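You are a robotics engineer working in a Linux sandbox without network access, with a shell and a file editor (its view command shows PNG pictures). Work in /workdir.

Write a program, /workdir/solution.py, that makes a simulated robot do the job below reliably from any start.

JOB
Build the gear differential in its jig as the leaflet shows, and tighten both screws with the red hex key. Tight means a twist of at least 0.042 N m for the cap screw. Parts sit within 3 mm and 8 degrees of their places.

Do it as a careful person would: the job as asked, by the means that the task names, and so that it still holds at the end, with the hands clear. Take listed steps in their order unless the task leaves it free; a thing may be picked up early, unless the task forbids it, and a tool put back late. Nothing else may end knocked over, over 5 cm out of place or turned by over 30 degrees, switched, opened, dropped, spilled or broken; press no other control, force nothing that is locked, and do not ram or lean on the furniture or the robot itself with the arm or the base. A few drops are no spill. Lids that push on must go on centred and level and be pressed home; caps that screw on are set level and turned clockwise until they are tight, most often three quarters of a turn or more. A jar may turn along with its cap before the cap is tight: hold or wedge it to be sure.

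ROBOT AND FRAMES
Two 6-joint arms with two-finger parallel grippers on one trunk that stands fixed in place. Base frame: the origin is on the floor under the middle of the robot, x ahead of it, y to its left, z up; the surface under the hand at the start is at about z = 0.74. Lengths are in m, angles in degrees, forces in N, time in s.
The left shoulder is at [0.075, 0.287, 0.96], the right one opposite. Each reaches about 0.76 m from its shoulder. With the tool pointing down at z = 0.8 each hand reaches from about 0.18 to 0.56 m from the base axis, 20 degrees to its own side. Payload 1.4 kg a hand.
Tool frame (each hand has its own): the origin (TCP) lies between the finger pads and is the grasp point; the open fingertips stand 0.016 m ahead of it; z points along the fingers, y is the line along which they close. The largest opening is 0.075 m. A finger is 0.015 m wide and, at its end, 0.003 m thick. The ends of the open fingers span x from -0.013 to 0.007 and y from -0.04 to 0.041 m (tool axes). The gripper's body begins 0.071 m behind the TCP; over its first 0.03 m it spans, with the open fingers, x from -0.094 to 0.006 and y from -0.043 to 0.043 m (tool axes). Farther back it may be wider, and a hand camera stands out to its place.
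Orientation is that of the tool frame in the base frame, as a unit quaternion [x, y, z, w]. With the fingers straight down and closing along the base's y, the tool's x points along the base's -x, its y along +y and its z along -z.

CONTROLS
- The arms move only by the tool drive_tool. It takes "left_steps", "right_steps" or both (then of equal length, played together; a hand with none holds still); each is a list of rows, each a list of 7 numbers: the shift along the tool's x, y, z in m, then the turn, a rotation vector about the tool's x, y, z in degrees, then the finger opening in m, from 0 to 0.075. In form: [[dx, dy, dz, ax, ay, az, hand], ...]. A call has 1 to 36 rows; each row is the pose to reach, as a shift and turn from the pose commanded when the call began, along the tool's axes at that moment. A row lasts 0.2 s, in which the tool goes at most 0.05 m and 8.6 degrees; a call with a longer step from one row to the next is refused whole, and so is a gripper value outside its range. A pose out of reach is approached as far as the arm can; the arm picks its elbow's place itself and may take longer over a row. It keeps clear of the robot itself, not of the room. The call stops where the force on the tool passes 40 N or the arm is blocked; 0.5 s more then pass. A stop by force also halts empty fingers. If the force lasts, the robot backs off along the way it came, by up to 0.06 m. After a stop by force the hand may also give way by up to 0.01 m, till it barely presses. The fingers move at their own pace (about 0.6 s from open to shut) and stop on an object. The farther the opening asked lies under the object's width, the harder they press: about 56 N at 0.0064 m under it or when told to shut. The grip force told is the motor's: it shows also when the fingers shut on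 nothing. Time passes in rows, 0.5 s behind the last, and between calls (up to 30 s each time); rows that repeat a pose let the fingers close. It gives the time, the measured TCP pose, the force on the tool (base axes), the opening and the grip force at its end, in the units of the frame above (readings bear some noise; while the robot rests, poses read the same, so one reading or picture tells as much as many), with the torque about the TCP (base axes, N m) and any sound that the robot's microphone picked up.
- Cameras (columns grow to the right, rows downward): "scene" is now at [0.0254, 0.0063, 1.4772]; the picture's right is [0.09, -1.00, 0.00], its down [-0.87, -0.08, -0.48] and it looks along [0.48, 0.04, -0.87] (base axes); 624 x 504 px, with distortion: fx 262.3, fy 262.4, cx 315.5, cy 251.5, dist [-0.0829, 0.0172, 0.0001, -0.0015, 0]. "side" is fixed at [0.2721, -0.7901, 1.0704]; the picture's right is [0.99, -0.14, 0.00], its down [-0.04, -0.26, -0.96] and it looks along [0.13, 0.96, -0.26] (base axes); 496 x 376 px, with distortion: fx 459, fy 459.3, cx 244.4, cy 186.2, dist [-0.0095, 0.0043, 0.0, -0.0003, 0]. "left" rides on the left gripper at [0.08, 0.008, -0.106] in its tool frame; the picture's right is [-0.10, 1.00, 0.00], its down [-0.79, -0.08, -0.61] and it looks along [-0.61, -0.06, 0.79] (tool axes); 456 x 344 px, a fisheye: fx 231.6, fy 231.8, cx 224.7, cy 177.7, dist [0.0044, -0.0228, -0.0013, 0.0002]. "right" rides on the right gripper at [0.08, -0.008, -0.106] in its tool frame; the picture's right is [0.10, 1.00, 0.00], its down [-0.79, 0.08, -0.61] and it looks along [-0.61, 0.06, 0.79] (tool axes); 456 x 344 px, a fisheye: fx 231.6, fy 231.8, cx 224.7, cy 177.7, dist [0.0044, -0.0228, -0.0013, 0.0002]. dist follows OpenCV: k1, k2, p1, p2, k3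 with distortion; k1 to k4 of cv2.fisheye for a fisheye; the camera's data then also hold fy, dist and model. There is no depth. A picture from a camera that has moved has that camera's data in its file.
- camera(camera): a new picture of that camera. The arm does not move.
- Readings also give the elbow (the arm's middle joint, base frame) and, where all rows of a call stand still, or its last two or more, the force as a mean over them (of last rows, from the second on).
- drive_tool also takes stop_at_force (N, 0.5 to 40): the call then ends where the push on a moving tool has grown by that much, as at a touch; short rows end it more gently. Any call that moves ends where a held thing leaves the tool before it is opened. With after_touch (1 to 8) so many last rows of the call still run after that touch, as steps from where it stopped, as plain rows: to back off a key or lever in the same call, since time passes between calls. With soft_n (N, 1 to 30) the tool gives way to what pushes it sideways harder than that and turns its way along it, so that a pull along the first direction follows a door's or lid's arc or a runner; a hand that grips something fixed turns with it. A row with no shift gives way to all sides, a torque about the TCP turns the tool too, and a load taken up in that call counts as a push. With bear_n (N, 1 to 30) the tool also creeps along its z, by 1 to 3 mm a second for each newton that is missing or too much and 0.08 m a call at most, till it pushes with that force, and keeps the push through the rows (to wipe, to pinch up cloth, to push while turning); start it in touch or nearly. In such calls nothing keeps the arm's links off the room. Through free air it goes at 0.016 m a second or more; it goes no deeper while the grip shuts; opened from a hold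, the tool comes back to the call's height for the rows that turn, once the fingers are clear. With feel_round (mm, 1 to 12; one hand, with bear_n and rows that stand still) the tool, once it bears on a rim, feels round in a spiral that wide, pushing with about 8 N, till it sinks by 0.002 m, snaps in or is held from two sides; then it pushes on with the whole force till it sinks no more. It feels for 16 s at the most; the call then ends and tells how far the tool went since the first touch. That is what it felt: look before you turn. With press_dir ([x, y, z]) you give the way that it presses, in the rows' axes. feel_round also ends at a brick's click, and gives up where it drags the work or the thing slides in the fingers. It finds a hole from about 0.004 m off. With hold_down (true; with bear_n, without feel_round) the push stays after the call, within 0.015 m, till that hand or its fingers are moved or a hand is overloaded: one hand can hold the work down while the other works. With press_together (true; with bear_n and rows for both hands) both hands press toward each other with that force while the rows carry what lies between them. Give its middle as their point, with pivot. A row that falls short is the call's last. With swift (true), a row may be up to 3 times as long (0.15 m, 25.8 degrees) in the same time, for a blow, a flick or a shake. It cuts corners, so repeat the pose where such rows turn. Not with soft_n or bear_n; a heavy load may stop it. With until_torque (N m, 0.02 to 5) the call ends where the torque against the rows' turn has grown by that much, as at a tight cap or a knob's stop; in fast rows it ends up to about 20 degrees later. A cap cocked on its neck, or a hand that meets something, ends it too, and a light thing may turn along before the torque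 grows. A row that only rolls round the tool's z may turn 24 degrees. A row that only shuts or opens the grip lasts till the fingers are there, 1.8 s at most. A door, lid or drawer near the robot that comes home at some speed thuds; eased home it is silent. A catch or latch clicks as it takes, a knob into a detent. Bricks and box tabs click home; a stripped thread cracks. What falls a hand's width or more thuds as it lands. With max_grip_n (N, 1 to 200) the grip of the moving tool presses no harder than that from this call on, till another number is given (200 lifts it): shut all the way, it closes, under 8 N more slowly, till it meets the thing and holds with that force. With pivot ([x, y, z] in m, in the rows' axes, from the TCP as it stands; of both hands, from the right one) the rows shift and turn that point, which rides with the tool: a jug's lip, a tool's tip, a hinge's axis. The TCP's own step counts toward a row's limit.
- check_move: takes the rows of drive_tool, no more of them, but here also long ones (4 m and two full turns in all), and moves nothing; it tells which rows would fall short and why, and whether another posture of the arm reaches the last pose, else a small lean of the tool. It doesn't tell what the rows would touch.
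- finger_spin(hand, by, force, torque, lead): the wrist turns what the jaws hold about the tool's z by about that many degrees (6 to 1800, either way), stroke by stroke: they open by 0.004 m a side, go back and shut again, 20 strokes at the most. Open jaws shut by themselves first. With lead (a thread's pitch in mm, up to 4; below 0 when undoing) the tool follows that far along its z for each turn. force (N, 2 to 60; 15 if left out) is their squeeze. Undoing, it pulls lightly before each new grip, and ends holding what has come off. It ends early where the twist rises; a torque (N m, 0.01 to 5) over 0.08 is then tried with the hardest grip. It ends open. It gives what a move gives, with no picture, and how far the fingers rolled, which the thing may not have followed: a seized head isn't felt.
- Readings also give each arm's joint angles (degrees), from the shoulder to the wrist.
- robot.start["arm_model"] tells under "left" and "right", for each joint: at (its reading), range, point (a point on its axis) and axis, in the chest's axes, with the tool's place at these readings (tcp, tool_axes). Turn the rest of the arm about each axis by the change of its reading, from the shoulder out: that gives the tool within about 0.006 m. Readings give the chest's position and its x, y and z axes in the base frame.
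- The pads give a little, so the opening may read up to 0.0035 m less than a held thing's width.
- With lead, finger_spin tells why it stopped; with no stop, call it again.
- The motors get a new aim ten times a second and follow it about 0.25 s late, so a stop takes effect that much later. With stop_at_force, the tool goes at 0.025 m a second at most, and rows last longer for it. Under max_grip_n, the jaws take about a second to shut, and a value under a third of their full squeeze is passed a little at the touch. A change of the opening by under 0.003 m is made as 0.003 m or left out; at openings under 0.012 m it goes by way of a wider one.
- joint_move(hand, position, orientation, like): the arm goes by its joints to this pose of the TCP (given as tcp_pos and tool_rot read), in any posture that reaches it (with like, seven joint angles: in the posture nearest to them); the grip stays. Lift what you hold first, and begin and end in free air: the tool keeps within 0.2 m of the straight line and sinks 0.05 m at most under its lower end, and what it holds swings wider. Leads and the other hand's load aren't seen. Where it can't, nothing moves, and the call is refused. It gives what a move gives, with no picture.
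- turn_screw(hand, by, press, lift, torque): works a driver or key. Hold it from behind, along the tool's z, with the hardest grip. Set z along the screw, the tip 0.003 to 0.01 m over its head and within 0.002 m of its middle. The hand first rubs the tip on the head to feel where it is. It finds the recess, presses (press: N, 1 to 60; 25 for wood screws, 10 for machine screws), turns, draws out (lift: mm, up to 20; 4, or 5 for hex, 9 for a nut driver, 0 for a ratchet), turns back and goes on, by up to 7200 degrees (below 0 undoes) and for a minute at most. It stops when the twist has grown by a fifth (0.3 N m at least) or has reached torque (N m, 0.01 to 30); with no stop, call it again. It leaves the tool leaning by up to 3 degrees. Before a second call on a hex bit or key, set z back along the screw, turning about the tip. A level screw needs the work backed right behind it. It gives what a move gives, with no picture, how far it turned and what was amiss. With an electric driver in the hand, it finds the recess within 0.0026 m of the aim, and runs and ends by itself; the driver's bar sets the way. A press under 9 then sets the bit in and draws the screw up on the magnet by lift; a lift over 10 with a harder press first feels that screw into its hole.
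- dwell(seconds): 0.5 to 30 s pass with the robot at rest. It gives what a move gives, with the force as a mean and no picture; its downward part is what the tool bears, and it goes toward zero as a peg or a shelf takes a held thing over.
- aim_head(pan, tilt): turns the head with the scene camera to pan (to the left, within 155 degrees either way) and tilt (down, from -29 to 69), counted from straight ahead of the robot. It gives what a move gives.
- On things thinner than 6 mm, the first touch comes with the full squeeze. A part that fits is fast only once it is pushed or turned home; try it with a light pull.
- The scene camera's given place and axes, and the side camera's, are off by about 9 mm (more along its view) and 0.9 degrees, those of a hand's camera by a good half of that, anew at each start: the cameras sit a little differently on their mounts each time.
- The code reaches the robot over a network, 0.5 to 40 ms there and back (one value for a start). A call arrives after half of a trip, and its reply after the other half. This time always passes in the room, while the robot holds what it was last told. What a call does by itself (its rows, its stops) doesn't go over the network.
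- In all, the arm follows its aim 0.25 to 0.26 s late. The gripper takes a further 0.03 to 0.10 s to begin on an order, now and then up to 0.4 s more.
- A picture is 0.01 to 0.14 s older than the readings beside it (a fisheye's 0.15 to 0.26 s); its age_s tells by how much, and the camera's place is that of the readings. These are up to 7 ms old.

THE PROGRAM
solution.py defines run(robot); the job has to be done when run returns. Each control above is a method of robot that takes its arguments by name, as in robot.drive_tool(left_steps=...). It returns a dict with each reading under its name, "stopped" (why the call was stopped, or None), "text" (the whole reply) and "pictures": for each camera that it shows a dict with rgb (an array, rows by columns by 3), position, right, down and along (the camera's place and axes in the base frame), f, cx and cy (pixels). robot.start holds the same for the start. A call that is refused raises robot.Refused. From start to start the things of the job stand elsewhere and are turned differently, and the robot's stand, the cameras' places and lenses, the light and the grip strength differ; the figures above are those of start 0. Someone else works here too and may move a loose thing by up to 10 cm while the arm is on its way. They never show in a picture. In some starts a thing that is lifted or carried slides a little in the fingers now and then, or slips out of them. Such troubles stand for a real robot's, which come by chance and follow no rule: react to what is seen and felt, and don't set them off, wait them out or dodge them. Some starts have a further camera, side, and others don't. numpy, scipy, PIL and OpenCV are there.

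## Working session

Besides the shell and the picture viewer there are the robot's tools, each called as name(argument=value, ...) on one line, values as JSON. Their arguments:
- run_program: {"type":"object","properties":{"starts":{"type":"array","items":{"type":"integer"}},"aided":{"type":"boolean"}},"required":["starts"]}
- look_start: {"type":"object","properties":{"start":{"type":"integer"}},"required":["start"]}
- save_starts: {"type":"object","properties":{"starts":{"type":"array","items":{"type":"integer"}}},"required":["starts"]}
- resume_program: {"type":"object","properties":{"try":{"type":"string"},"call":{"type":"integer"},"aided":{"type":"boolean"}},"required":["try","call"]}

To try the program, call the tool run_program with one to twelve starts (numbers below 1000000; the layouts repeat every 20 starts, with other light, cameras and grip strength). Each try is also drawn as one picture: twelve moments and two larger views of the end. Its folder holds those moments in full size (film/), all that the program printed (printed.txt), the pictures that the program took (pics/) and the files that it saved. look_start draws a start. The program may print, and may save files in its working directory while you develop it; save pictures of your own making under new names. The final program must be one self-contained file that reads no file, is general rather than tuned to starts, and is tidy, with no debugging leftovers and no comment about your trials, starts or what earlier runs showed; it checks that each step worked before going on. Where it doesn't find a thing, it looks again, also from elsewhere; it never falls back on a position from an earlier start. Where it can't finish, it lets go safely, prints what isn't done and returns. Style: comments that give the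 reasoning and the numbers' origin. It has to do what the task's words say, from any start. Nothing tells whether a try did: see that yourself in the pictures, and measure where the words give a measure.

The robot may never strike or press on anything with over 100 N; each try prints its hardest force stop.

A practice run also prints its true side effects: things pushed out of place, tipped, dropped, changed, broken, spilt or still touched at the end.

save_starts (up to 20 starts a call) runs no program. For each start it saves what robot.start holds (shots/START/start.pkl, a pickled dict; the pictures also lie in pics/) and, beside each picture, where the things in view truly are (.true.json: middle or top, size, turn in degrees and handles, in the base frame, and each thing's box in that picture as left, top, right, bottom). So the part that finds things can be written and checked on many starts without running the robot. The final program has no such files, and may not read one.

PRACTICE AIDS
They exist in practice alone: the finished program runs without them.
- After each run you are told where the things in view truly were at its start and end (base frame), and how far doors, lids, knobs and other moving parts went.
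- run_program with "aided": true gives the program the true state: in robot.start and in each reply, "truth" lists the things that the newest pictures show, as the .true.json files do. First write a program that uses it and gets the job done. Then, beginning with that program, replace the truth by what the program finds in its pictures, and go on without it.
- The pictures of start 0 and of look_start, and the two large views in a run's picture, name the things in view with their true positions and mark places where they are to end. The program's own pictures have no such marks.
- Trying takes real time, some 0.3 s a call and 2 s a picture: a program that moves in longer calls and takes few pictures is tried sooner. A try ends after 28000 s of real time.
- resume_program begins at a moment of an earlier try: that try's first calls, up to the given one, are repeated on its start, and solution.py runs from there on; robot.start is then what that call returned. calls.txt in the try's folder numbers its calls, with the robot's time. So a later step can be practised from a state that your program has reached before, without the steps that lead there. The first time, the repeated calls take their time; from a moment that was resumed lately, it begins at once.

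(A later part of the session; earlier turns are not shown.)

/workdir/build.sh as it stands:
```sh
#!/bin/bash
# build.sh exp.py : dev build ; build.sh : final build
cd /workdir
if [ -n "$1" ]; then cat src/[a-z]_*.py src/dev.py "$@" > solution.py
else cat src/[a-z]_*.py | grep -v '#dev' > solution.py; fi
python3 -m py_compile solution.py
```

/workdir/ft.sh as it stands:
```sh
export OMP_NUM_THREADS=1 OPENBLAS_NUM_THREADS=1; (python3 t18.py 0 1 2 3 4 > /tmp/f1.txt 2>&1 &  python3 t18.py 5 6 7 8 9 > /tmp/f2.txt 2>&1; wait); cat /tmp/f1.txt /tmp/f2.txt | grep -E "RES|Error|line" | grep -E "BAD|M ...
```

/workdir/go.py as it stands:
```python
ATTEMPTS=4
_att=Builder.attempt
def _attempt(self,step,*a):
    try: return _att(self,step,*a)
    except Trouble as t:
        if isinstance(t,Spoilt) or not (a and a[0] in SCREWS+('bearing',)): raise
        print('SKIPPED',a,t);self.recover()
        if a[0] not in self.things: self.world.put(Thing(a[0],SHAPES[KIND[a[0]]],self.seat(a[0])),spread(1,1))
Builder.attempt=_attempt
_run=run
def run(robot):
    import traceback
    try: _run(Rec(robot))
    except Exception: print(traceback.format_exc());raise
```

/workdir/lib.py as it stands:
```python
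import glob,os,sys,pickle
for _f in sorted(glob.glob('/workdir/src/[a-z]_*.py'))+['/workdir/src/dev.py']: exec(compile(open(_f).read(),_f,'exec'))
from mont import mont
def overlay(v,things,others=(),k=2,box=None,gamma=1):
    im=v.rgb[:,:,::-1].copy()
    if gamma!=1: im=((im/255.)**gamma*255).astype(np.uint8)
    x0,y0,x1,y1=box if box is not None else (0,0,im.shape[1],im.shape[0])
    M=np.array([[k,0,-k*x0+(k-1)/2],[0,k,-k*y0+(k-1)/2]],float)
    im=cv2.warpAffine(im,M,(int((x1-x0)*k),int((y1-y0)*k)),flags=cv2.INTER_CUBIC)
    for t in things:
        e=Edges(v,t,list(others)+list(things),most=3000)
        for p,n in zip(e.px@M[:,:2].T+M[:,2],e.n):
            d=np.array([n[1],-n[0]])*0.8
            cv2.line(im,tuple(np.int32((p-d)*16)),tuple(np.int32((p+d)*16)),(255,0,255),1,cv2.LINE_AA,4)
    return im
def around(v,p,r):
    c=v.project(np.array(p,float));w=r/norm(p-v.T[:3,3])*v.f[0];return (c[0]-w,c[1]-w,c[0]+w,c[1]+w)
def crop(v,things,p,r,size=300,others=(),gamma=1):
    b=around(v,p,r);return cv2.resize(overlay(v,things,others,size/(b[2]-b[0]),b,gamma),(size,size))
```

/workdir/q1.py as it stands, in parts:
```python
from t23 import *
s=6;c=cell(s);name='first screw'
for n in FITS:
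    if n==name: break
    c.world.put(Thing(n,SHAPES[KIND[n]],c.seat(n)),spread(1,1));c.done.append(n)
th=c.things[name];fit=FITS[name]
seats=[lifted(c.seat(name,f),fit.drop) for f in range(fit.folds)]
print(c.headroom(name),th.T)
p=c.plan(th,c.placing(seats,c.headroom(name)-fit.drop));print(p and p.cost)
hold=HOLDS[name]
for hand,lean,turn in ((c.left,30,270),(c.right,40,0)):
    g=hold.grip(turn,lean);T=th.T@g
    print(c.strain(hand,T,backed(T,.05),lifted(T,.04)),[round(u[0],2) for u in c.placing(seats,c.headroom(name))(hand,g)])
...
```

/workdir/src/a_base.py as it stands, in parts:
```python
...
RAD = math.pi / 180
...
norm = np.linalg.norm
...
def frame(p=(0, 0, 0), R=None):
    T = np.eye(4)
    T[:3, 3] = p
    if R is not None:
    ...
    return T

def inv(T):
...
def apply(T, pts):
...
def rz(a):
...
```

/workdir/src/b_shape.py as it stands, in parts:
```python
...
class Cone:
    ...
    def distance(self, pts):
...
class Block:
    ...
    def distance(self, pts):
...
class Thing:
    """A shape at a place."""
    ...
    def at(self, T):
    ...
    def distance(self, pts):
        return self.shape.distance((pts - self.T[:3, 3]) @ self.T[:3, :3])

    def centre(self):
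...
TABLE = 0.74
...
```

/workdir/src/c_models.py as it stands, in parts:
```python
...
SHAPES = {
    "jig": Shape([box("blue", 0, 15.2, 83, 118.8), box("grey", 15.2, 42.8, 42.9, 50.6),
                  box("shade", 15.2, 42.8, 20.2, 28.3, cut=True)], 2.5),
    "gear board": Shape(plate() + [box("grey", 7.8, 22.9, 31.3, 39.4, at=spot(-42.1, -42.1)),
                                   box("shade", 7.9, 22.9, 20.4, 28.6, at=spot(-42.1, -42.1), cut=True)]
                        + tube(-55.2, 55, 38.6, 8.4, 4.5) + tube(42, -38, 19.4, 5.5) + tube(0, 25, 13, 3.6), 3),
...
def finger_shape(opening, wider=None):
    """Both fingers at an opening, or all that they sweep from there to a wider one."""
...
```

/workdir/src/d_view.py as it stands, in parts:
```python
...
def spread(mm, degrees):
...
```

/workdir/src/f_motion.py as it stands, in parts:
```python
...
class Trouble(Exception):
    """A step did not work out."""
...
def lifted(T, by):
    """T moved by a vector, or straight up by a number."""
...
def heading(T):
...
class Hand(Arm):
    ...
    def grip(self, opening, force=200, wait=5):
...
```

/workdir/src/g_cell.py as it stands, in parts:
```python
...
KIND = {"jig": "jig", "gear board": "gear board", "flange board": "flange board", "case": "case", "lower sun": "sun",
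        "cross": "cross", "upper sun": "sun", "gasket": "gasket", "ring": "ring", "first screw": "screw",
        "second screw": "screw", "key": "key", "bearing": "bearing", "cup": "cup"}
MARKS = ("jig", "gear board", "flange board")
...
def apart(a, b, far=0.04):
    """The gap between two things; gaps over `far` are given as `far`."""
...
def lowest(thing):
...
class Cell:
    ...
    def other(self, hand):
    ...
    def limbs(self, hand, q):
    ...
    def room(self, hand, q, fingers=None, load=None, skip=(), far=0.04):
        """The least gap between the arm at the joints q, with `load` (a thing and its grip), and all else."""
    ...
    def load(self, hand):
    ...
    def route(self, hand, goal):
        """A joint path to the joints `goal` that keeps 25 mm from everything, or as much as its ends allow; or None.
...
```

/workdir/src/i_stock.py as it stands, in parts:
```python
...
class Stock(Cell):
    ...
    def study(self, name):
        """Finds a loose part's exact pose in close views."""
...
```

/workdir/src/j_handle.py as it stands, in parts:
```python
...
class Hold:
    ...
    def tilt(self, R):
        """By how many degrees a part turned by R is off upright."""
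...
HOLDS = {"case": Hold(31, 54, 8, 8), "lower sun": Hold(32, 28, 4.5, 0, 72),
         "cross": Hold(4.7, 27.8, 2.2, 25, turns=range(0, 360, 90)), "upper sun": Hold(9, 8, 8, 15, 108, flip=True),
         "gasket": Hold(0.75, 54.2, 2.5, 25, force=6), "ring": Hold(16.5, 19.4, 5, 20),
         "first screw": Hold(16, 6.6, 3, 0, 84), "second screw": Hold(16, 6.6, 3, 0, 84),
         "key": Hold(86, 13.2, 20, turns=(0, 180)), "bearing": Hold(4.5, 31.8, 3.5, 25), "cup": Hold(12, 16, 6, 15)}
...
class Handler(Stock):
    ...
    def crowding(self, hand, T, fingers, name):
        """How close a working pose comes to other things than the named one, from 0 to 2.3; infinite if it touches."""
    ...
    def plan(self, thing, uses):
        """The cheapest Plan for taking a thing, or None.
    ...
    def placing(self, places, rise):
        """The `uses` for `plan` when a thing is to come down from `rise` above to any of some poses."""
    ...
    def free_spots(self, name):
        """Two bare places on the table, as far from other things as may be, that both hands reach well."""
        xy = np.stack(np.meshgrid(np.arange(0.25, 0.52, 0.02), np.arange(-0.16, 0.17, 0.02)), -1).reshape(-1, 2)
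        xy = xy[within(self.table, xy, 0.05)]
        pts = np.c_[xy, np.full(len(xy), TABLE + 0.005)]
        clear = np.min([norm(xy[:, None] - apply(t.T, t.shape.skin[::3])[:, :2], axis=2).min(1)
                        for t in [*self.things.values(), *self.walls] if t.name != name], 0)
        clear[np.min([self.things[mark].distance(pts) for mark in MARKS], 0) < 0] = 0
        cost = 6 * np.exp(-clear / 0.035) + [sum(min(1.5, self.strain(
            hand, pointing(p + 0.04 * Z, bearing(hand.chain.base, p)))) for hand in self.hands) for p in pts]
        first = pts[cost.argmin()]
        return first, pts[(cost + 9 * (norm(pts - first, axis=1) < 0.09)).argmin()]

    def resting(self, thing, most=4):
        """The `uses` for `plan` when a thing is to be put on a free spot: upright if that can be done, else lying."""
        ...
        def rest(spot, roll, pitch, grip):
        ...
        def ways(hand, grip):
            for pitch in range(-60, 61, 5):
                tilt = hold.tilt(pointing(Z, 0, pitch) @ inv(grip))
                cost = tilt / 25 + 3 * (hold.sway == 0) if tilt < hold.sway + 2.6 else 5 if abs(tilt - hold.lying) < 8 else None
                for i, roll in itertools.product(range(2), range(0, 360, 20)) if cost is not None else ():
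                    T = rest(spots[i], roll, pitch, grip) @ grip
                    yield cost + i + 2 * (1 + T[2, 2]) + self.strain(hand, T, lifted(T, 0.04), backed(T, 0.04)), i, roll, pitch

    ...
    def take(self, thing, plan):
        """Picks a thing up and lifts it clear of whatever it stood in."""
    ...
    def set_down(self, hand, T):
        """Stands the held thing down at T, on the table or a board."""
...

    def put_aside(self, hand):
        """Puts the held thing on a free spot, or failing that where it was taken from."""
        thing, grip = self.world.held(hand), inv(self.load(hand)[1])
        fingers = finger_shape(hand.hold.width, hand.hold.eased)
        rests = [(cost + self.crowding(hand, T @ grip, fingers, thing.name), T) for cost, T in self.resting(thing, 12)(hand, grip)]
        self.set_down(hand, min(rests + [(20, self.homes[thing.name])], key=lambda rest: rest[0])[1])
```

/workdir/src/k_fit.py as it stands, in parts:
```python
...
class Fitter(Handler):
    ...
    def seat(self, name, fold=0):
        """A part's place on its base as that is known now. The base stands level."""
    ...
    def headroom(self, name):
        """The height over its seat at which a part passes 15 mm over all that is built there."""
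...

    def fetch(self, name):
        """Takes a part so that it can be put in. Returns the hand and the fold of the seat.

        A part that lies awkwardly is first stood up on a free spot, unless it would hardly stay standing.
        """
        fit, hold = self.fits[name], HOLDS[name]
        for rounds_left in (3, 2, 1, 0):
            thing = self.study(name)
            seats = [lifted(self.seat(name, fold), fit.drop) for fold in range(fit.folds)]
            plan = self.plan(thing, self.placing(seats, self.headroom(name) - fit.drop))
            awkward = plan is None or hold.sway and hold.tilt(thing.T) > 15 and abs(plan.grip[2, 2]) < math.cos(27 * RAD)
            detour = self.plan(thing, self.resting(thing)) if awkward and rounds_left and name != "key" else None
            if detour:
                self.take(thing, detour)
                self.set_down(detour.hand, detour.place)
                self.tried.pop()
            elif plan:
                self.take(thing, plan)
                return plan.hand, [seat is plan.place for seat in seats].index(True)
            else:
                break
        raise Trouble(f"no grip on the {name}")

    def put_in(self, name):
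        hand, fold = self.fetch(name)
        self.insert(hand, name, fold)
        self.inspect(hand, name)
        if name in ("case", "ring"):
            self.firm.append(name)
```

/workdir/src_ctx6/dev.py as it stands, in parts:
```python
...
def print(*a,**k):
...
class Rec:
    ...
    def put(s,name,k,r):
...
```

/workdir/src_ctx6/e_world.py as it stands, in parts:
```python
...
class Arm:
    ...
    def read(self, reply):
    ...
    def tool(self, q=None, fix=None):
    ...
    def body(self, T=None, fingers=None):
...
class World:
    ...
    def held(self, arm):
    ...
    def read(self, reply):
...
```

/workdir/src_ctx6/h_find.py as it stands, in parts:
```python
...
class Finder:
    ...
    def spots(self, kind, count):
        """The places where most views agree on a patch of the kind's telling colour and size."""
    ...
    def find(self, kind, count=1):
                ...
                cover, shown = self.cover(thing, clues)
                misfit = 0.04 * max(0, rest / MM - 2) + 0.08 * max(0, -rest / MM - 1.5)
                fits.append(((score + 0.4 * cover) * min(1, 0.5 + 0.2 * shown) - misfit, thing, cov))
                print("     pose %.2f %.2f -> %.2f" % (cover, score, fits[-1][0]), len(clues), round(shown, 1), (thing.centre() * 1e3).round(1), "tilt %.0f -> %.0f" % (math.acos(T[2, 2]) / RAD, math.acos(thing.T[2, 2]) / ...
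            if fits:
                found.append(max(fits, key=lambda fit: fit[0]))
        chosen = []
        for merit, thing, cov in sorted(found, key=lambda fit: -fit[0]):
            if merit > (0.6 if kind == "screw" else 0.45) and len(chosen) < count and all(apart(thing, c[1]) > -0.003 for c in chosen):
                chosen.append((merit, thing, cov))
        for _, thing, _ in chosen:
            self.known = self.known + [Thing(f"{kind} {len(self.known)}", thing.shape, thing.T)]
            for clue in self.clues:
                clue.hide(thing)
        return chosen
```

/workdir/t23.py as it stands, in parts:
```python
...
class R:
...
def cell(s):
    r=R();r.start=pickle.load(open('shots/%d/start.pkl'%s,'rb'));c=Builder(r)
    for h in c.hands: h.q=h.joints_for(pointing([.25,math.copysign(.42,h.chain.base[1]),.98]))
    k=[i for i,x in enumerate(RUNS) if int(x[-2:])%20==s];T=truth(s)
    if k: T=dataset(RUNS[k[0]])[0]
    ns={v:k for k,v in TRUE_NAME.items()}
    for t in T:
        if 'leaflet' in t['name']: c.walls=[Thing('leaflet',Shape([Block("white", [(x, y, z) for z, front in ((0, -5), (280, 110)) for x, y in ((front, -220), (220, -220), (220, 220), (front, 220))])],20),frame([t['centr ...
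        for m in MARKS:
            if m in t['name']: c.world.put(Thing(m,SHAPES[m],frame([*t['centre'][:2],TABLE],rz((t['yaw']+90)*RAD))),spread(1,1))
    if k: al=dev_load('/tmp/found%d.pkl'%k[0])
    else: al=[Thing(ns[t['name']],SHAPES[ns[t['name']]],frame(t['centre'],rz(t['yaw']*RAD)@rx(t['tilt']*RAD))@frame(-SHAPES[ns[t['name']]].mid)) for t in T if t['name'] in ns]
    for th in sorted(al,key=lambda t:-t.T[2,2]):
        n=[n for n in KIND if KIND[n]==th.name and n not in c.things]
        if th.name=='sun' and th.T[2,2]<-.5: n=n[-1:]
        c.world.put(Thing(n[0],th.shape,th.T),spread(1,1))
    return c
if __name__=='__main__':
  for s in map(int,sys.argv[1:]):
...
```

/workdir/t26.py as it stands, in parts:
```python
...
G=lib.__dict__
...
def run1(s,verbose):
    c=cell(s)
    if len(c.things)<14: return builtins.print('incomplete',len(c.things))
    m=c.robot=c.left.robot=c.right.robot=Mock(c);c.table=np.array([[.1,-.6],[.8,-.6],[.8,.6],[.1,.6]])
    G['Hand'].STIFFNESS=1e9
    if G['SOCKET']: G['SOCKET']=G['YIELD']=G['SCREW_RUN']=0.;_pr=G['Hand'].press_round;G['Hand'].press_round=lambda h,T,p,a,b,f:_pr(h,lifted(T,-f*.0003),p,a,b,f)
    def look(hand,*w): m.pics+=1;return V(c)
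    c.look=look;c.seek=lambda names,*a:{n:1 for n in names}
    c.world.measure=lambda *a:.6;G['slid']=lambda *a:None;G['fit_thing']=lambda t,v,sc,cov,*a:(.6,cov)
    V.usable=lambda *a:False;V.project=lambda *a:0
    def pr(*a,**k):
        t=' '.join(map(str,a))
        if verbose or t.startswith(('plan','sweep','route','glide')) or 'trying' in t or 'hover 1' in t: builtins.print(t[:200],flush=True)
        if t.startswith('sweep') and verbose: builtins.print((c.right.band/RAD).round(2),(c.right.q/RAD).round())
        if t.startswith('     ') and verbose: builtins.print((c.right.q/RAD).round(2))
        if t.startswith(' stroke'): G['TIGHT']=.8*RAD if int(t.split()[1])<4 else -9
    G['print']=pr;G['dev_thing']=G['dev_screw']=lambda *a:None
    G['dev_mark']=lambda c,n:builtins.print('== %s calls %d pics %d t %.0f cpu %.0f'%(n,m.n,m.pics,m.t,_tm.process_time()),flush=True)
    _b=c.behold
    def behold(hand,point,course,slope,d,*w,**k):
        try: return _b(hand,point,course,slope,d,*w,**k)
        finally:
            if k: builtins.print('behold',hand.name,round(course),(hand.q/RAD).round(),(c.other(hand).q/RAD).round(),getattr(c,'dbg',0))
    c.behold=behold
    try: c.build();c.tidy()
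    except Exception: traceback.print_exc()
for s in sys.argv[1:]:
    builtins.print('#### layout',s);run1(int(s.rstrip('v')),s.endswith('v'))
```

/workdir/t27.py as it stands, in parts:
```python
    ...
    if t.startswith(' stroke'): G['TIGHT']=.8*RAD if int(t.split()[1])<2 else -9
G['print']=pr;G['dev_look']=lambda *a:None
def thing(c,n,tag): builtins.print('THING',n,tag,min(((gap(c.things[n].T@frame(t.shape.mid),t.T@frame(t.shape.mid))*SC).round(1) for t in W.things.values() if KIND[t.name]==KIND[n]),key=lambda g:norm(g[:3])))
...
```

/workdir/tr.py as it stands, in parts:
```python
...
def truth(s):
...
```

```bash
cd /workdir && cat >> q1.py <<'E'
g=hold.grip(0,40);T=th.T@g;f=c.right.body(T,finger_shape(hold.width,.0156))[0]
print({t.name:round(apart(f,t)*1e3,1) for t in c.things.values()},apply(inv(c.things['flange board'].T),th.centre()),heading(c.things['flange board'].T)/RAD)
E
python3 q1.py | tail -1;  python3 -c "
from ds import *
from tr import truth
for s in range(20):
    T=truth(s);b=[t for t in T if 'flange board' in t['name']]
    if b: B=frame([*b[0]['centre'][:2],TABLE],rz((b[0]['yaw']+90)*RAD));print(s,b[0]['yaw'],[((apply(inv(B),t['centre'])*1e3).round(),t['tilt']) for t in T if t['name']=='cap screw'])
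"
```

```text
{'gear board': 40.0, 'jig': 40.0, 'flange board': np.float64(7.5), 'bearing': np.float64(16.3), 'cross': 40.0, 'first screw': np.float64(0.3), 'second screw': np.float64(0.2), 'lower sun': 40.0, 'gasket': 40.0, 'key': 40.0, 'ring': 40.0, 'case': 40.0, 'cup': 40.0, 'upper sun': 40.0} [-0.037 -0.072  0.016] -3.0
0 -90.0 [(array([57.,  9., 17.]), 0), (array([ -31., -124.,    9.]), 0)]
1 -85.0 [(array([25., 49., 17.]), 0), (array([-52., -69.,  17.]), 0)]
2 -88.0 [(array([ 20., 105.,   9.]), 0), (array([-46., -74.,  17.]), 0)]
3 -95.0 [(array([  69., -117.,    9.]), 0), (array([ -65., -138.,    9.]), 0)]
4 -89.0 [(array([-38.,  88.,  17.]), 0), (array([  22., -119.,    9.]), 0)]
5 -84.0 [(array([ 17., -82.,  17.]), 0)]
6 -93.0 [(array([ 81., 120.,   9.]), 0), (array([-37., -73.,  17.]), 0)]
7 -90.0 [(array([-132.,   28.,    9.]), 0), (array([ -55., -146.,    9.]), 0)]
8 -93.0 [(array([-71.,  88.,  17.]), 0)]
9 -82.0 [(array([-64., -78.,  17.]), 0)]
10 -91.0 [(array([-110.,   72.,    9.]), 0), (array([ -26., -130.,    9.]), 0)]
11 -89.0 []
12 -90.0 [(array([105., -27.,   9.]), 0), (array([ -13., -118.,    9.]), 0)]
13 -88.0 [(array([-76., -89.,  17.]), 0)]
14 -88.0 []
15 -90.0 []
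16 -90.0 [(array([-74., -68.,  17.]), 0)]
17 -90.0 [(array([  21., -123.,    9.]), 0)]
18 -89.0 [(array([130., -63.,   9.]), 0), (array([-14., -82.,  17.]), 0)]
19 -91.0 [(array([130., -15.,   9.]), 0), (array([  31., -160.,    9.]), 0)]
```

```bash
cd /workdir && python3 - <<'E'
def sub(f,a,b,n=1):
    s=open('src/'+f).read();assert s.count(a)>=1,(f,a);open('src/'+f,'w').write(s.replace(a,b,n))
sub('h_find.py','''            if merit > (0.6 if kind == "screw" else 0.45) and len(chosen) < count and all(apart(thing, c[1]) > -0.003 for c in chosen):
''','''            distinct = all(norm(thing.centre() - c[1].centre()) > 1.2 * thing.shape.hi[1] and apart(thing, c[1]) > -0.003 for c in chosen)
            if merit > (0.6 if kind == "screw" else 0.45) and len(chosen) < count and distinct:
''')
E
cp /tmp/f1.txt /tmp/f1_old.txt; cp /tmp/f2.txt /tmp/f2_old.txt; time bash ft.sh; echo old; cat /tmp/f1_old.txt /tmp/f2_old.txt | grep "RES.*screw" | cut -c1-150; echo new;  cat /tmp/f1.txt /tmp/f2.txt | grep "RES.*screw" | cut -c1-150
```

```text
RES 26 screw  | 1.19 [ 0.  1. -1.] tilt 0/0 yaw -0 MISSING 2.1s
RES 27 screw  | 1.11 [-0.  0. -1.] tilt 0/0 yaw 0 | 0.85 [ 0. -1. -3.] tilt 11/0 yaw 0 BAD  1.6s
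old
RES 22 screw  | 1.18 [-1.  1. -1.] tilt 0/0 yaw -0 | 0.92 [ 0.  0. -1.] tilt 0/0 yaw 0  2.6s
RES 23 screw  | 1.04 [-0. -0. -1.] tilt 0/0 yaw -0 | 0.90 [-1. -0. -2.] tilt 0/0 yaw -0  2.0s
RES 24 screw  | 1.08 [ 1.  1. -1.] tilt 0/0 yaw -0 | 0.99 [ 1.  1. -1.] tilt 0/0 yaw 0  2.6s
RES 26 screw  | 1.14 [ 0.  1. -1.] tilt 0/0 yaw -0 | 1.14 [ 0.  1. -1.] tilt 0/0 yaw -0  2.3s
RES 27 screw  | 1.05 [-0.  0. -1.] tilt 0/0 yaw 0 | 0.84 [ 0. -1. -3.] tilt 8/0 yaw 0 BAD  2.1s
RES 29 screw  | 1.17 [ 1.  1. -1.] tilt 0/0 yaw -0 | 1.05 [ 0.  0. -2.] tilt 0/0 yaw 0  3.2s
RES 31 screw  | 1.06 [ 0.  1. -1.] tilt 0/0 yaw 0 | 0.85 [ 0.  1. -0.] tilt 0/0 yaw 0  1.8s
RES 32 screw  | 1.10 [-1.  1. -1.] tilt 0/0 yaw 0 | 1.00 [-0. -0. -2.] tilt 0/0 yaw 0  2.5s
RES 35 screw  | 0.97 [ 0.  1. -0.] tilt 0/0 yaw 0 | 0.90 [ 1.  0. -2.] tilt 0/0 yaw 0  1.7s
RES 37 screw  | 1.01 [-0.  1. -1.] tilt 0/0 yaw 0 | 0.85 [ 0.  1. -2.] tilt 0/0 yaw -0  2.9s
new
RES 22 screw  | 1.18 [-1.  1. -1.] tilt 0/0 yaw -0 | 1.03 [ 0.  0. -1.] tilt 0/0 yaw 0  1.6s
RES 23 screw  | 1.10 [-0. -0. -1.] tilt 0/0 yaw -0 | 0.93 [-0. -0. -2.] tilt 0/0 yaw -0  1.1s
RES 24 screw  | 1.14 [ 1.  1. -1.] tilt 0/0 yaw -0 | 1.06 [ 1.  1. -1.] tilt 0/0 yaw 0  1.9s
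RES 26 screw  | 1.19 [ 0.  1. -1.] tilt 0/0 yaw -0 MISSING 2.1s
RES 27 screw  | 1.11 [-0.  0. -1.] tilt 0/0 yaw 0 | 0.85 [ 0. -1. -3.] tilt 11/0 yaw 0 BAD  1.6s
RES 29 screw  | 1.22 [ 1.  1. -1.] tilt 0/0 yaw -0 | 1.17 [ 0.  0. -1.] tilt 0/0 yaw 0  2.2s
RES 31 screw  | 1.10 [ 0.  1. -1.] tilt 0/0 yaw 0 | 0.88 [ 0.  1. -0.] tilt 0/0 yaw 0  1.5s
RES 32 screw  | 1.15 [-1.  1. -1.] tilt 0/0 yaw 0 | 1.03 [-0. -0. -2.] tilt 0/0 yaw 0  1.6s
RES 35 screw  | 1.04 [ 0.  1. -1.] tilt 0/0 yaw 0 | 0.95 [ 1.  0. -2.] tilt 0/0 yaw 0  1.3s
RES 37 screw  | 1.01 [-1.  1. -0.] tilt 0/0 yaw 0 | 0.87 [ 0.  1. -2.] tilt 0/0 yaw -0  1.9s
real	3m28.917s
user	6m15.204s
sys	0m1.878s
```

```bash
cd /workdir && python3 - <<'E'
s=open('t23.py').read()
s=s.replace("    return c\n","""    c.table=np.array([[.1,-.6],[.8,-.6],[.8,.6],[.1,.6]])
    for n in KIND:
        if n not in c.things and n in HOLDS and all(m in c.things for m in MARKS):
            t=Thing(n,SHAPES[KIND[n]],frame([.3,0,.8],HOLDS[n].upright));t.T=lifted(t.T,np.r_[c.free_spots(n)[0][:2]-t.centre()[:2],TABLE-lowest(t)]);c.world.put(t,spread(1,1))
    return c
""",1)
open('t23.py','w').write(s)
E
cat > mk.sh <<'E'
export OMP_NUM_THREADS=1 OPENBLAS_NUM_THREADS=1
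(python3 t26.py $1 > /tmp/m1.txt 2>&1 & python3 t26.py $2 > /tmp/m2.txt 2>&1; wait); cat /tmp/m1.txt /tmp/m2.txt | grep -E "####|sweep|trying|Error|Trouble:|== cup|incomplete|route.* -[0-9][0-9]\." | sed 's/ screw//; s/; trying again//' | cut -c1-150 | tr '\n' ' ' | sed 's/####/\n/g' | cut -c1-330
E
time bash mk.sh "0 1 2 3 4 5 6 7 8 9" "10 11 12 13 14 15 16 17 18 19"
```

```text
Still running in the background as job /tmp/bash_jobs.1000/625e52318a51 (pid 8919).
```

```bash
cat /tmp/bash_jobs.1000/625e52318a51/stdout
```

```text
 layout 0 sweep first right [322. 138.] route left 47 -15.2 [0.007 0.025] route left 47 -15.6 [0.007 0.025] sweep second right [317. 133.] == cup calls 370 pics 193 t 804 cpu 44 
 layout 1 sweep first right [322. 138.] route left 47 -13.8 [0.006 0.025] route left 47 -15.0 [0.006 0.025] route left 47 -13.9 [0.006 0.025] sweep second right [317. 133.] == cup calls 358 pics 189 t 805 cpu 81 
 layout 2 route left 47 -10.3 [0.024 0.017] sweep first right [317. 133.] sweep second right [342.  98.] == cup calls 458 pics 190 t 979 cpu 121 
 layout 3 sweep first right [497. 313.] sweep second right [522. 278.] == cup calls 458 pics 190 t 970 cpu 155 
 layout 4 sweep first right [427. 363.] sweep second right [452. 328.] == cup calls 408 pics 216 t 927 cpu 194 
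 layout 5 sweep first right [482. 298.] sweep second right [477. 293.] == cup calls 369 pics 190 t 838 cpu 222 
 layout 6 sweep first right [80. 16.] sweep second right [467. 343.] == cup calls 420 pics 216 t 948 cpu 258 
 layout 7 route right 47 -11.9 [0.025 0.025] sweep first right [502. 318.] route left 47 -13.0 [0.007 0.025] route left 47 -14.9 [0.007 0.025] route left 47 -10.4 [0.025 0.007] sweep second right [497. 313.] == cup calls 387 pics 212 t 921 cpu 313 
 layout 8 incomplete 12 
 layout 9 sweep first left [219.  96.] sweep second left [214.  90.] == cup calls 386 pics 201 t 863 cpu 339 
 layout 10 sweep first right [287. 163.] sweep second right [314. 130.] == cup calls 384 pics 194 t 841 cpu 31 
 layout 11 sweep first right [497. 313.] sweep second right [494. 310.] == cup calls 414 pics 223 t 953 cpu 94 
 layout 12 sweep first right [307. 123.] sweep second right [300. 115.] == cup calls 360 pics 190 t 830 cpu 125 
 layout 13 sweep first right [314. 130.] sweep second right [342.  98.] == cup calls 443 pics 190 t 977 cpu 175 
 layout 14 sweep first right [292. 168.] sweep second right [287. 163.] == cup calls 371 pics 190 t 826 cpu 204 
 layout 15 route right 47 -12.6 [0.025 0.025] route right 47 -11.1 [0.025 0.025] route right 47 -12.5 [0.025 0.025] route right 47 -12.5 [0.025 0.025] no grip on the case route right 47 -10.1 [0.025 0.025] route right 47 -10.2 [0.025 0.025] route right 47 -10.1 [0.025 0.025] no grip on the case route right 47 -14.1 [0.025 0.025]
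 layout 16 sweep first right [294. 170.] sweep second right [322. 138.] == cup calls 385 pics 190 t 838 cpu 379 
 layout 17 sweep first right [502. 318.] route left 47 -14.1 [0.007 0.025] route left 47 -16.4 [0.007 0.025] route left 47 -13.2 [0.007 0.025] sweep second right [497. 313.] == cup calls 367 pics 189 t 833 cpu 441 
 layout 18 sweep first right [274. 150.] sweep second right [272. 148.] == cup calls 375 pics 201 t 837 cpu 472 
 layout 19 sweep first right [294. 170.] sweep second right [322. 138.] route right 47 -12.3 [0.025 0.011] the right arm has no free way no grip on the cup no grip on the cup no grip on the cup no grip on the cup lib.Trouble: no grip on the cup 
```

```bash
cd /workdir && cat > q2.py <<'E'
import sys
src=open('t26.py').read().replace("for s in sys.argv[1:]:","""_r=G['Cell'].route
def route(c,hand,goal):
    p=_r(c,hand,goal)
    if p is None:
        builtins.print('NOWAY',hand.name,(hand.q/RAD).round(),(hand.tool()[:3,3]*1e3).round(),'goal',(goal/RAD).round(),(hand.tool(goal)[:3,3]*1e3).round(),'other',(c.other(hand).q/RAD).round(),(c.other(hand).tool()[:3,3]*1e3).round(),[round(c.room(hand,q,None,None,sk)*1e3) for q in (hand.q,goal) for sk in ((),('left','right'))])
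    return p
G['Cell'].route=route;G['ATTEMPTS']=1
for s in sys.argv[1:]:""")
exec(src)
E
export OMP_NUM_THREADS=1 OPENBLAS_NUM_THREADS=1; (python3 q2.py 0 19 2>&1 | grep -E "NOWAY|###|plan cup" | cut -c1-250 & python3 q2.py 15 2>&1 | grep -E "NOWAY|###|plan" | cut -c1-250; wait)
```

```text
#### layout 15
plan case left 9.89 [-29.  34. 123.  49.  -3. -32.] [-59.  57.  71.  66.  -0.   1.] 0.07 lean 70 [0. 0. 8.] to [261. -39. 770.] tilt 95
NOWAY right [ 59.  20. 107.  46.  -8. -51.] [245. -12. 861.] goal [ 57.  26. 105.  39.   0.   0.] [257.  -2. 838.] other [ 27.  -2. 106.  75.   0.  27.] [250. 420. 980.] [25, 40, 26, 26]
plan case left 8.85 [-53.  40. 100.  37.  16.   7.] [-59.  42.  95.  42.  -0.   1.] 0.07 lean 90 [0. 0. 8.] to [261. -39. 767.] tilt 90
NOWAY right [ 51.  23. 108.  44.  10.  70.] [267. -21. 837.] goal [ 59.  20. 107.  46.  -8. -51.] [244. -12. 859.] other [ 27.  -2. 106.  75.   0.  27.] [250. 420. 980.] [25, 25, 27, 40]
plan case left 8.68 [-59.  42.  95.  43.   0.   1.] [-59.  42.  95.  42.  -0.   1.] 0.07 lean 90 [0. 0. 8.] to [261. -39. 767.] tilt 90
NOWAY right [ 51.  23. 108.  44.  10.  70.] [267. -22. 837.] goal [ 59.  20. 107.  46.  -8. -51.] [244. -12. 859.] other [ 27.  -2. 106.  75.   0.  27.] [250. 420. 980.] [25, 25, 27, 40]
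#### layout 0
NOWAY left [ 27.  -2. 106.  75.   0.  27.] [250. 420. 980.] goal [-24. -24. 122.  68. -15. -47.] [237. 234. 982.] other [ 53.  43.  60.  76.  -5. -89.] [355.  43. 911.] [7, 40, 26, 26]
NOWAY left [ 27.  -2. 106.  75.   0.  27.] [250. 420. 980.] goal [-25. -23. 122.  81.  -0. -80.] [188. 193. 982.] other [ 53.  43.  60.  76.  -5. -89.] [355.  43. 911.] [7, 40, 25, 26]
plan cup left 0.59 [-18.  28. 122.  30.   0.   3.] [-44.  44.  72.  63.   0.   1.] 0.032 lean 0 [-0. -0. 10.] to [355.  20. 829.] tilt 0
#### layout 19
plan cup right 8.99 [ 65.  45. 111. -26.   4. -17.] [ -1.  64.  72.  52. -40.  75.] 0.025 lean 40 [ 3.5  0.  14.2] to [ 490. -160.  740.] tilt 0
NOWAY right [-27.  -2. 106.  75.   0. -27.] [ 250. -420.  980.] goal [ 66.  35. 116. -22.   4. -16.] [283. 143. 799.] other [ 27.  -2. 106.  75.   0.  27.] [250. 420. 980.] [40, 40, 11, 17]
```

```bash
cd /workdir && cat > q1.py <<'E'
from t23 import *
c=cell(0);L,R=c.hands
L.q=np.array([27,-2,106,75,0,27])*RAD;R.q=np.array([53,43,60,76,-5,-89])*RAD
for op in (.075,.0122):
    R.fingers=finger_shape(op)
    a,b=c.limbs(L,L.q),c.limbs(R,R.q)
    print(c.room(L,L.q),[t.distance(a).min() for t in R.body()],[t.distance(b).min() for t in L.body()],[apart(x,y,.1) for x in L.body() for y in R.body()])
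E
python3 q1.py
```

```text
0.008605763096619812 [np.float64(0.06860576309661981), np.float64(0.20389505432460425), np.float64(0.3184756020491385)] [np.float64(0.18457658128805132), np.float64(0.29376651771298756), np.float64(0.32280072301202534)] [0.1, 0.1, 0.1, 0.1, 0.1, 0.1, 0.1, 0.1, 0.1]
0.008605763096619812 [np.float64(0.06860576309661981), np.float64(0.20389505432460425), np.float64(0.3184756020491385)] [np.float64(0.18457658128805132), np.float64(0.29376651771298756), np.float64(0.32280072301202534)] [0.1, 0.1, 0.1, 0.1, 0.1, 0.1, 0.1, 0.1, 0.1]
```

```bash
cd /workdir && python3 - <<'E'
def sub(f,a,b,n=1):
    s=open('src/'+f).read();assert s.count(a)>=1,(f,a);open('src/'+f,'w').write(s.replace(a,b,n))
sub('b_shape.py','''        return self.shape.distance((pts - self.T[:3, 3]) @ self.T[:3, :3])
''','''        pts = (pts - self.T[:3, 3]) @ self.T[:3, :3]
        # Far from a sharp edge the faces tell too short a distance; the enclosing ball makes up for that.
        return np.maximum(self.shape.distance(pts), norm(pts - self.shape.mid, axis=-1) - self.shape.radius)
''')
sub('j_handle.py','''        """Two bare places on the table, as far from other things as may be, that both hands reach well."""''','''        """Three bare places on the table, as far from other things as may be, that both hands reach well."""''')
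sub('j_handle.py','''        first = pts[cost.argmin()]
        return first, pts[(cost + 9 * (norm(pts - first, axis=1) < 0.09)).argmin()]
''','''        spots = []
        for _ in range(3):
            spots.append(pts[cost.argmin()])
            cost += 9 * (norm(pts - spots[-1], axis=1) < 0.09)
        return spots
''')
sub('j_handle.py','itertools.product(range(2), range(0, 360, 20))','itertools.product(range(len(spots)), range(0, 360, 20))')
sub('j_handle.py','yield cost + i + 2 * (1 + T[2, 2])','yield cost + 0.7 * i + 2 * (1 + T[2, 2])')
sub('j_handle.py','''    def put_aside(self, hand):
        """Puts the held thing on a free spot, or failing that where it was taken from."""
        thing, grip = self.world.held(hand), inv(self.load(hand)[1])
        fingers = finger_shape(hand.hold.width, hand.hold.eased)
        rests = [(cost + self.crowding(hand, T @ grip, fingers, thing.name), T) for cost, T in self.resting(thing, 12)(hand, grip)]
        self.set_down(hand, min(rests + [(20, self.homes[thing.name])], key=lambda rest: rest[0])[1])
''','''    def put_aside(self, hand, prospect=lambda thing: 0):
        """Puts the held thing on a free spot, or failing that where it was taken from.

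        `prospect` tells the cost of going on from a place where the thing would be lying.
        """
        thing, grip = self.world.held(hand), inv(self.load(hand)[1])
        fingers, best = finger_shape(hand.hold.width, hand.hold.eased), (40, self.homes[thing.name])
        for cost, T in self.resting(thing, 27)(hand, grip):
            cost += self.crowding(hand, T @ grip, fingers, thing.name)
            if cost + 3 < best[0] and HOLDS[thing.name].tilt(T) > 45:
                cost += max(3, prospect(thing.at(T)))
            elif HOLDS[thing.name].tilt(T) > 45:
                continue
            print("   rest", round(cost, 1), (T[:3, 3] * 1e3).round(), T[:3, 2].round(1))  #dev
            best = min(best, (cost, T), key=lambda rest: rest[0])
        self.set_down(hand, best[1])
''')
s=open('src/k_fit.py').read()
a=s.index('    def fetch(');b=s.index('    def put_in(')
s=s[:a]+'''    def fetch(self, name):
        """Takes a part so that it can be put in. Returns the hand and the fold of the seat.

        A part that lies awkwardly is first stood up on a free spot, unless it would hardly stay standing;
        if it can't even be stood up from where it lies, it is laid down elsewhere.
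        """
        fit, hold = self.fits[name], HOLDS[name]

        def plans(thing):
            direct = self.plan(thing, self.placing(seats, self.headroom(name) - fit.drop))
            awkward = not direct or hold.sway and hold.tilt(thing.T) > 15 and abs(direct.grip[2, 2]) < math.cos(27 * RAD)
            detour = self.plan(thing, self.resting(thing)) if awkward and name != "key" else None
            return direct, None if direct and detour and hold.tilt(detour.place) > 45 else detour

        def prospect(thing):
            direct, detour = plans(thing)
            return detour.cost + 2 if detour else direct.cost if direct else 20

        for rounds_left in (3, 2, 1, 0):
            thing = self.study(name)
            seats = [lifted(self.seat(name, fold), fit.drop) for fold in range(fit.folds)]
            direct, detour = plans(thing)
            if detour and rounds_left:
                self.take(thing, detour)
                self.tried.pop()
                self.put_aside(detour.hand, prospect)
            elif direct:
                self.take(thing, direct)
                return direct.hand, [seat is direct.place for seat in seats].index(True)
            else:
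                break
        raise Trouble(f"no grip on the {name}")

'''+s[b:]
open('src/k_fit.py','w').write(s)
E
sed -i "s/t.startswith(('plan','sweep'/t.startswith(('plan','   rest','sweep'/" t26.py
export OMP_NUM_THREADS=1 OPENBLAS_NUM_THREADS=1; (python3 q2.py 19 2>&1 | grep -E "NOWAY|###|plan cup|rest|==|Trouble" | cut -c1-170 | tail -22 & python3 q2.py 15 2>&1 | grep -E "NOWAY|###|plan|rest|==|Trouble" | cut -c1-170 | head -50; wait)
```

```text
== case calls 30 pics 14 t 61 cpu 2
== lower sun calls 53 pics 28 t 110 cpu 4
== cross calls 75 pics 42 t 156 cpu 4
== upper sun calls 98 pics 56 t 203 cpu 6
== gasket calls 120 pics 70 t 258 cpu 8
== ring calls 144 pics 86 t 318 cpu 11
== first screw calls 178 pics 100 t 386 cpu 13
== second screw calls 206 pics 114 t 455 cpu 17
== first screw tight calls 267 pics 142 t 578 cpu 19
== second screw tight calls 314 pics 161 t 665 cpu 19
== key back calls 328 pics 166 t 697 cpu 20
== bearing calls 350 pics 180 t 748 cpu 22
plan cup right 8.69 [ 65.  45. 111. -26.   4. -17.] [ -1.  64.  72.  52. -40.  75.] 0.025 lean 40 [ 3.5  0.  14.2] to [ 490. -160.  740.] tilt 0
   rest inf [250.  40. 740.] [ 0. -0.  1.]
   rest inf [250.  40. 740.] [ 0. -0.  1.]
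   rest inf [253.  40. 742.] [-0.3 -0.   1. ]
   rest 3.2 [ 490. -160.  740.] [ 0. -0.  1.]
   rest inf [ 490. -160.  740.] [-0.  0.  1.]
   rest 3.4 [ 490. -160.  740.] [-0. -0.  1.]
   rest 1.8 [ 490. -157.  742.] [ 0.  -0.3  1. ]
plan cup right 1.14 [ 17.  51.  79.  48. -16. -82.] [ 57.  49.  63.  67.  -0. -93.] 0.032 lean 0 [-0. -0. 10.] to [355.  70. 829.] tilt 0
== cup calls 390 pics 205 t 853 cpu 32
#### layout 15
plan case left 9.19 [-25.  20. 137.  32.   4. -24.] [-59.  46.  88.  50.  -0.   1.] 0.07 lean 80 [0. 0. 8.] to [261. -39. 770.] tilt 95
   rest 15.9 [261. -39. 770.] [-0.5  0.9 -0.1]
   rest 17.4 [ 267. -106.  770.] [-0.8 -0.6 -0.1]
   rest 17.2 [327.  46. 770.] [-0.8  0.6 -0.1]
   rest 12.4 [321.  41. 770.] [-0.5  0.9 -0.1]
   rest 17.6 [332.  60. 770.] [-1.  -0.  -0.1]
   rest 13.7 [306.  38. 770.] [ 0.2  1.  -0.1]
   rest 17.8 [327.  74. 770.] [-0.8 -0.6 -0.1]
   rest 14.3 [293.  46. 770.] [ 0.8  0.6 -0.1]
   rest 12.0 [ 254. -142.  770.] [-0.2  1.  -0.1]
   rest 12.8 [314.  82. 766.] [-0.2 -1.   0.1]
plan case left 5.1 [-50.  41. 118. -20.  44.   2.] [-69.  46. 102.  26. -45.  98.] 0.07 lean 45 [ 3.   0.  11.2] to [355. -30. 768.] tilt 0
== case calls 51 pics 25 t 124 cpu 32
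plan lower sun left 3.55 [ 27.  35. 129.  26.  30. -57.] [-49.  23. 121.  -5.  -3.  -3.] 0.044 lean 40 [ 0.   0.  11.5] to [355. -30. 784.] tilt 0
== lower sun calls 72 pics 39 t 178 cpu 33
plan cross right 1.84 [ 48.  50.  84.  21.  -8. -65.] [43. 44. 78. 57. -0. -2.] 0.044 lean 0 [-0.   0.  13.8] to [355. -30. 806.] tilt 0
== cross calls 93 pics 53 t 231 cpu 35
plan upper sun left 0.18 [-11.  39.  97.  43.  -0.   4.] [-52.  51.  61.  67.  -0.  38.] 0.024 lean 0 [0. 0. 8.] to [355. -30. 843.] tilt 0
== upper sun calls 118 pics 67 t 287 cpu 36
plan gasket right 1.38 [ 24.  29. 120.  31.   0.  -6.] [41. 44. 78. 57.  0. 11.] 0.07 lean 0 [ 0.  -0.  13.5] to [355. -30. 810.] tilt 0
== gasket calls 147 pics 81 t 346 cpu 38
plan ring right 0.45 [19. 49. 83. 49.  0.  9.] [ 44.  43.  77.  59.  -0. -16.] 0.035 lean 0 [ 0. -0. 11.] to [355. -30. 808.] tilt 0
== ring calls 171 pics 97 t 398 cpu 39
plan first screw right 0.75 [ 37.  17. 140.  22.  -0. -53.] [ 49.  44.  75.  60.  -0. -41.] 0.023 lean 0 [ 0.  0. 13.] to [355.  -8. 806.] tilt 0
== first screw calls 203 pics 111 t 463 cpu 41
plan second screw right 1.27 [-17.  34. 113.  33.  -0.  42.] [33. 30. 99. 50.  0. 93.] 0.023 lean 0 [ 0.  0. 13.] to [355. -52. 806.] tilt 0
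== second screw calls 229 pics 125 t 529 cpu 44
plan key right 2.24 [  9.  28. 105.  47.  -0. -83.] [  9.  27. 104.  49.  -0. -83.] 0.029 lean 0 [-0.  0. -4.] to [ 421. -285.  758.] tilt 0
== first screw tight calls 286 pics 153 t 646 cpu 46
== second screw tight calls 334 pics 172 t 736 cpu 47
== key back calls 345 pics 177 t 762 cpu 47
plan bearing right 1.28 [ 17.  20. 134.  26.  -0. -58.] [ 44.  43.  77.  59.  -0. -16.] 0.048 lean 0 [-0.   0.  12.5] to [355. -30. 818.] tilt 0
== bearing calls 366 pics 191 t 809 cpu 49
plan cup left 0.71 [-18.  39. 102.  38.  -0.  -3.] [-53.  49.  64.  67.   0.  52.] 0.032 lean 0 [-0.  0. 10.] to [355. -30. 829.] tilt 0
== cup calls 391 pics 205 t 865 cpu 50
```

```bash
cd /workdir && export OMP_NUM_THREADS=1 OPENBLAS_NUM_THREADS=1; sed -i "s/G\['dev_look'\]=lambda \*a:None/G['dev_look']=G['dev_screw']=lambda *a:None/" t27.py; (timeout 560 python3 t27.py 1 > /tmp/r1.txt 2>&1 & timeout 560 python3 t27.py 2 drop:first_screw slide:key > /tmp/r2.txt 2>&1; wait); for f in /tmp/r1.txt /tmp/r2.txt; do grep -E "^==|trying|Stopped|Error|line |MOCK [dsm][rlo]" $f | cut -c1-120 | tail -22; done; grep -A12 -m1 "stirred" /tmp/r1.txt | cut -c1-150; grep -A22 -m1 " stroke" /tmp/r1.txt | cut -c1-150
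```

```text
== stock calls 17 pics 11 t 42 cpu 25
== case calls 41 pics 25 t 93 cpu 31
== lower sun calls 68 pics 39 t 149 cpu 35
== cross calls 88 pics 53 t 193 cpu 41
== upper sun calls 109 pics 67 t 239 cpu 45
== gasket calls 136 pics 81 t 296 cpu 52
== ring calls 174 pics 97 t 365 cpu 59
== first screw calls 198 pics 111 t 428 cpu 64
== second screw calls 221 pics 125 t 488 cpu 71
== first screw tight calls 263 pics 146 t 579 cpu 78
== second screw tight calls 297 pics 158 t 641 cpu 81
== key back calls 311 pics 163 t 673 cpu 82
== bearing calls 334 pics 177 t 729 cpu 88
== cup calls 356 pics 191 t 782 cpu 94
== stock calls 18 pics 11 t 46 cpu 23
== case calls 49 pics 25 t 111 cpu 31
== lower sun calls 68 pics 39 t 157 cpu 35
== cross calls 88 pics 53 t 205 cpu 40
== upper sun calls 110 pics 67 t 254 cpu 45
== gasket calls 145 pics 81 t 320 cpu 52
== ring calls 174 pics 97 t 381 cpu 59
== first screw calls 199 pics 111 t 443 cpu 65
MOCK drop first screw
the second screw has slipped out; trying again
no grip on the second screw; trying again
no grip on the second screw; trying again
no grip on the second screw; trying again
no grip on the second screw; trying again
Stopped, as no grip on the second screw. Not done: second screw, first screw tight, second screw tight, key back, bearin
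   stirred [-0. -0. -1. -0.  0. -0.] [0 0 0]
MOCK seated second screw as first screw [ -0.   -0.5  -0.6  -0.3  -0.6 -55.2]
   inspect 0: 0.93 [ 0.  -0.2 -0.  -0.   0.   0. ] off [-0.1 -0.3 -0.1]
THING first screw placed [ -0.1  -0.1  -0.    0.    0.  130. ]
== first screw calls 198 pics 111 t 428 cpu 64
   spot screw [ 360. -135.  761.] 0.65
   spot screw [ 372. -144.  746.] 0.09
   spot screw [ 372. -129.  746.] 0.06
     pose 0.70 0.98 -> 1.26 5 5.0 [ 360. -135.  757.] tilt 0 -> 0 rest 0.1
     pose 0.70 0.98 -> 1.26 5 5.0 [ 360. -135.  757.] tilt 15 -> 0 rest 0.1
     pose 0.70 0.98 -> 1.26 5 5.0 [ 360. -135.  757.] tilt 15 -> 0 rest 0.1
     pose 0.70 0.98 -> 1.26 5 5.0 [ 360. -135.  757.] tilt 15 -> 0 rest 0.1
THING second screw found 1.26 [  0.  -0.  -0.  -0.   0. 175.]
 stroke 0 miss 0 head [-0. -0. -0.] hover [0.7 0.6 3.1]
     502 [ 0.2 -0.1  0. ] top -0.0  [0 0 0] [0 0 0]
     471 [-0.  -0.  -1.3] lag -0.02 ex -0.32 in [0 0 0] [0 0 0]
    beside [ 0.1  0.1 -2.9]
  settle 1 [-0.1   0.1  -0.2   0.16 -0.07 -2.1 ]
  settle 0 [-0.12  0.13 -0.25  0.16 -0.09 -2.12]
 stroke 1 miss 1 head [-0. -0. -0.] hover [0.7 0.7 3.5]
     502 [ 0.1 -0.1  0. ] top -0.0  [0 0 0] [0 0 0]
     471 [ 0.  -0.  -1.3] lag -0.03 ex -0.33 in [0 0 0] [0 0 0]
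    beside [-0.  -0.  -2.9]
  settle 1 [-0.16  0.2  -0.08  0.18 -0.11 -2.15]
  settle 0 [-0.18  0.17 -0.1   0.17 -0.1  -2.15]
 stroke 2 miss 2 head [-0. -0. -0.] hover [0.8 0.7 3.4]
     502 [0.8 0.2 0. ] top -0.1  [0 0 0] [0 0 0]
     471 [ 0.6  0.3 -1.3] lag -0.02 ex -0.32 in [0 0 0] [0 0 0]
    beside [ 0.3  0.1 -2.9]
  settle 1 [-0.09  0.14 -0.09  0.18 -0.1  -2.26]
  settle 0 [-0.18  0.11 -0.15  0.16 -0.11 -2.27]
 stroke 3 miss 3 head [ 0.4  0.2 -0.1] hover [0.8 0.7 3.4]
     502 [-0.4 -0.4  0. ] top -0.1  [0 0 0] [0 0 0]
     471 [-0.6 -0.3 -1.3] lag -0.02 ex 0.00 in [0 0 0] [0 0 0]
== first screw tight calls 263 pics 146 t 579 cpu 78
sweep second screw right [497. 313.]
```

```bash
cd /workdir && ./build.sh go.py && free -m
```

```text
               total        used        free      shared  buff/cache   available
Mem:            3984         350        3464          13         405        3634
Swap:              0           0           0
```

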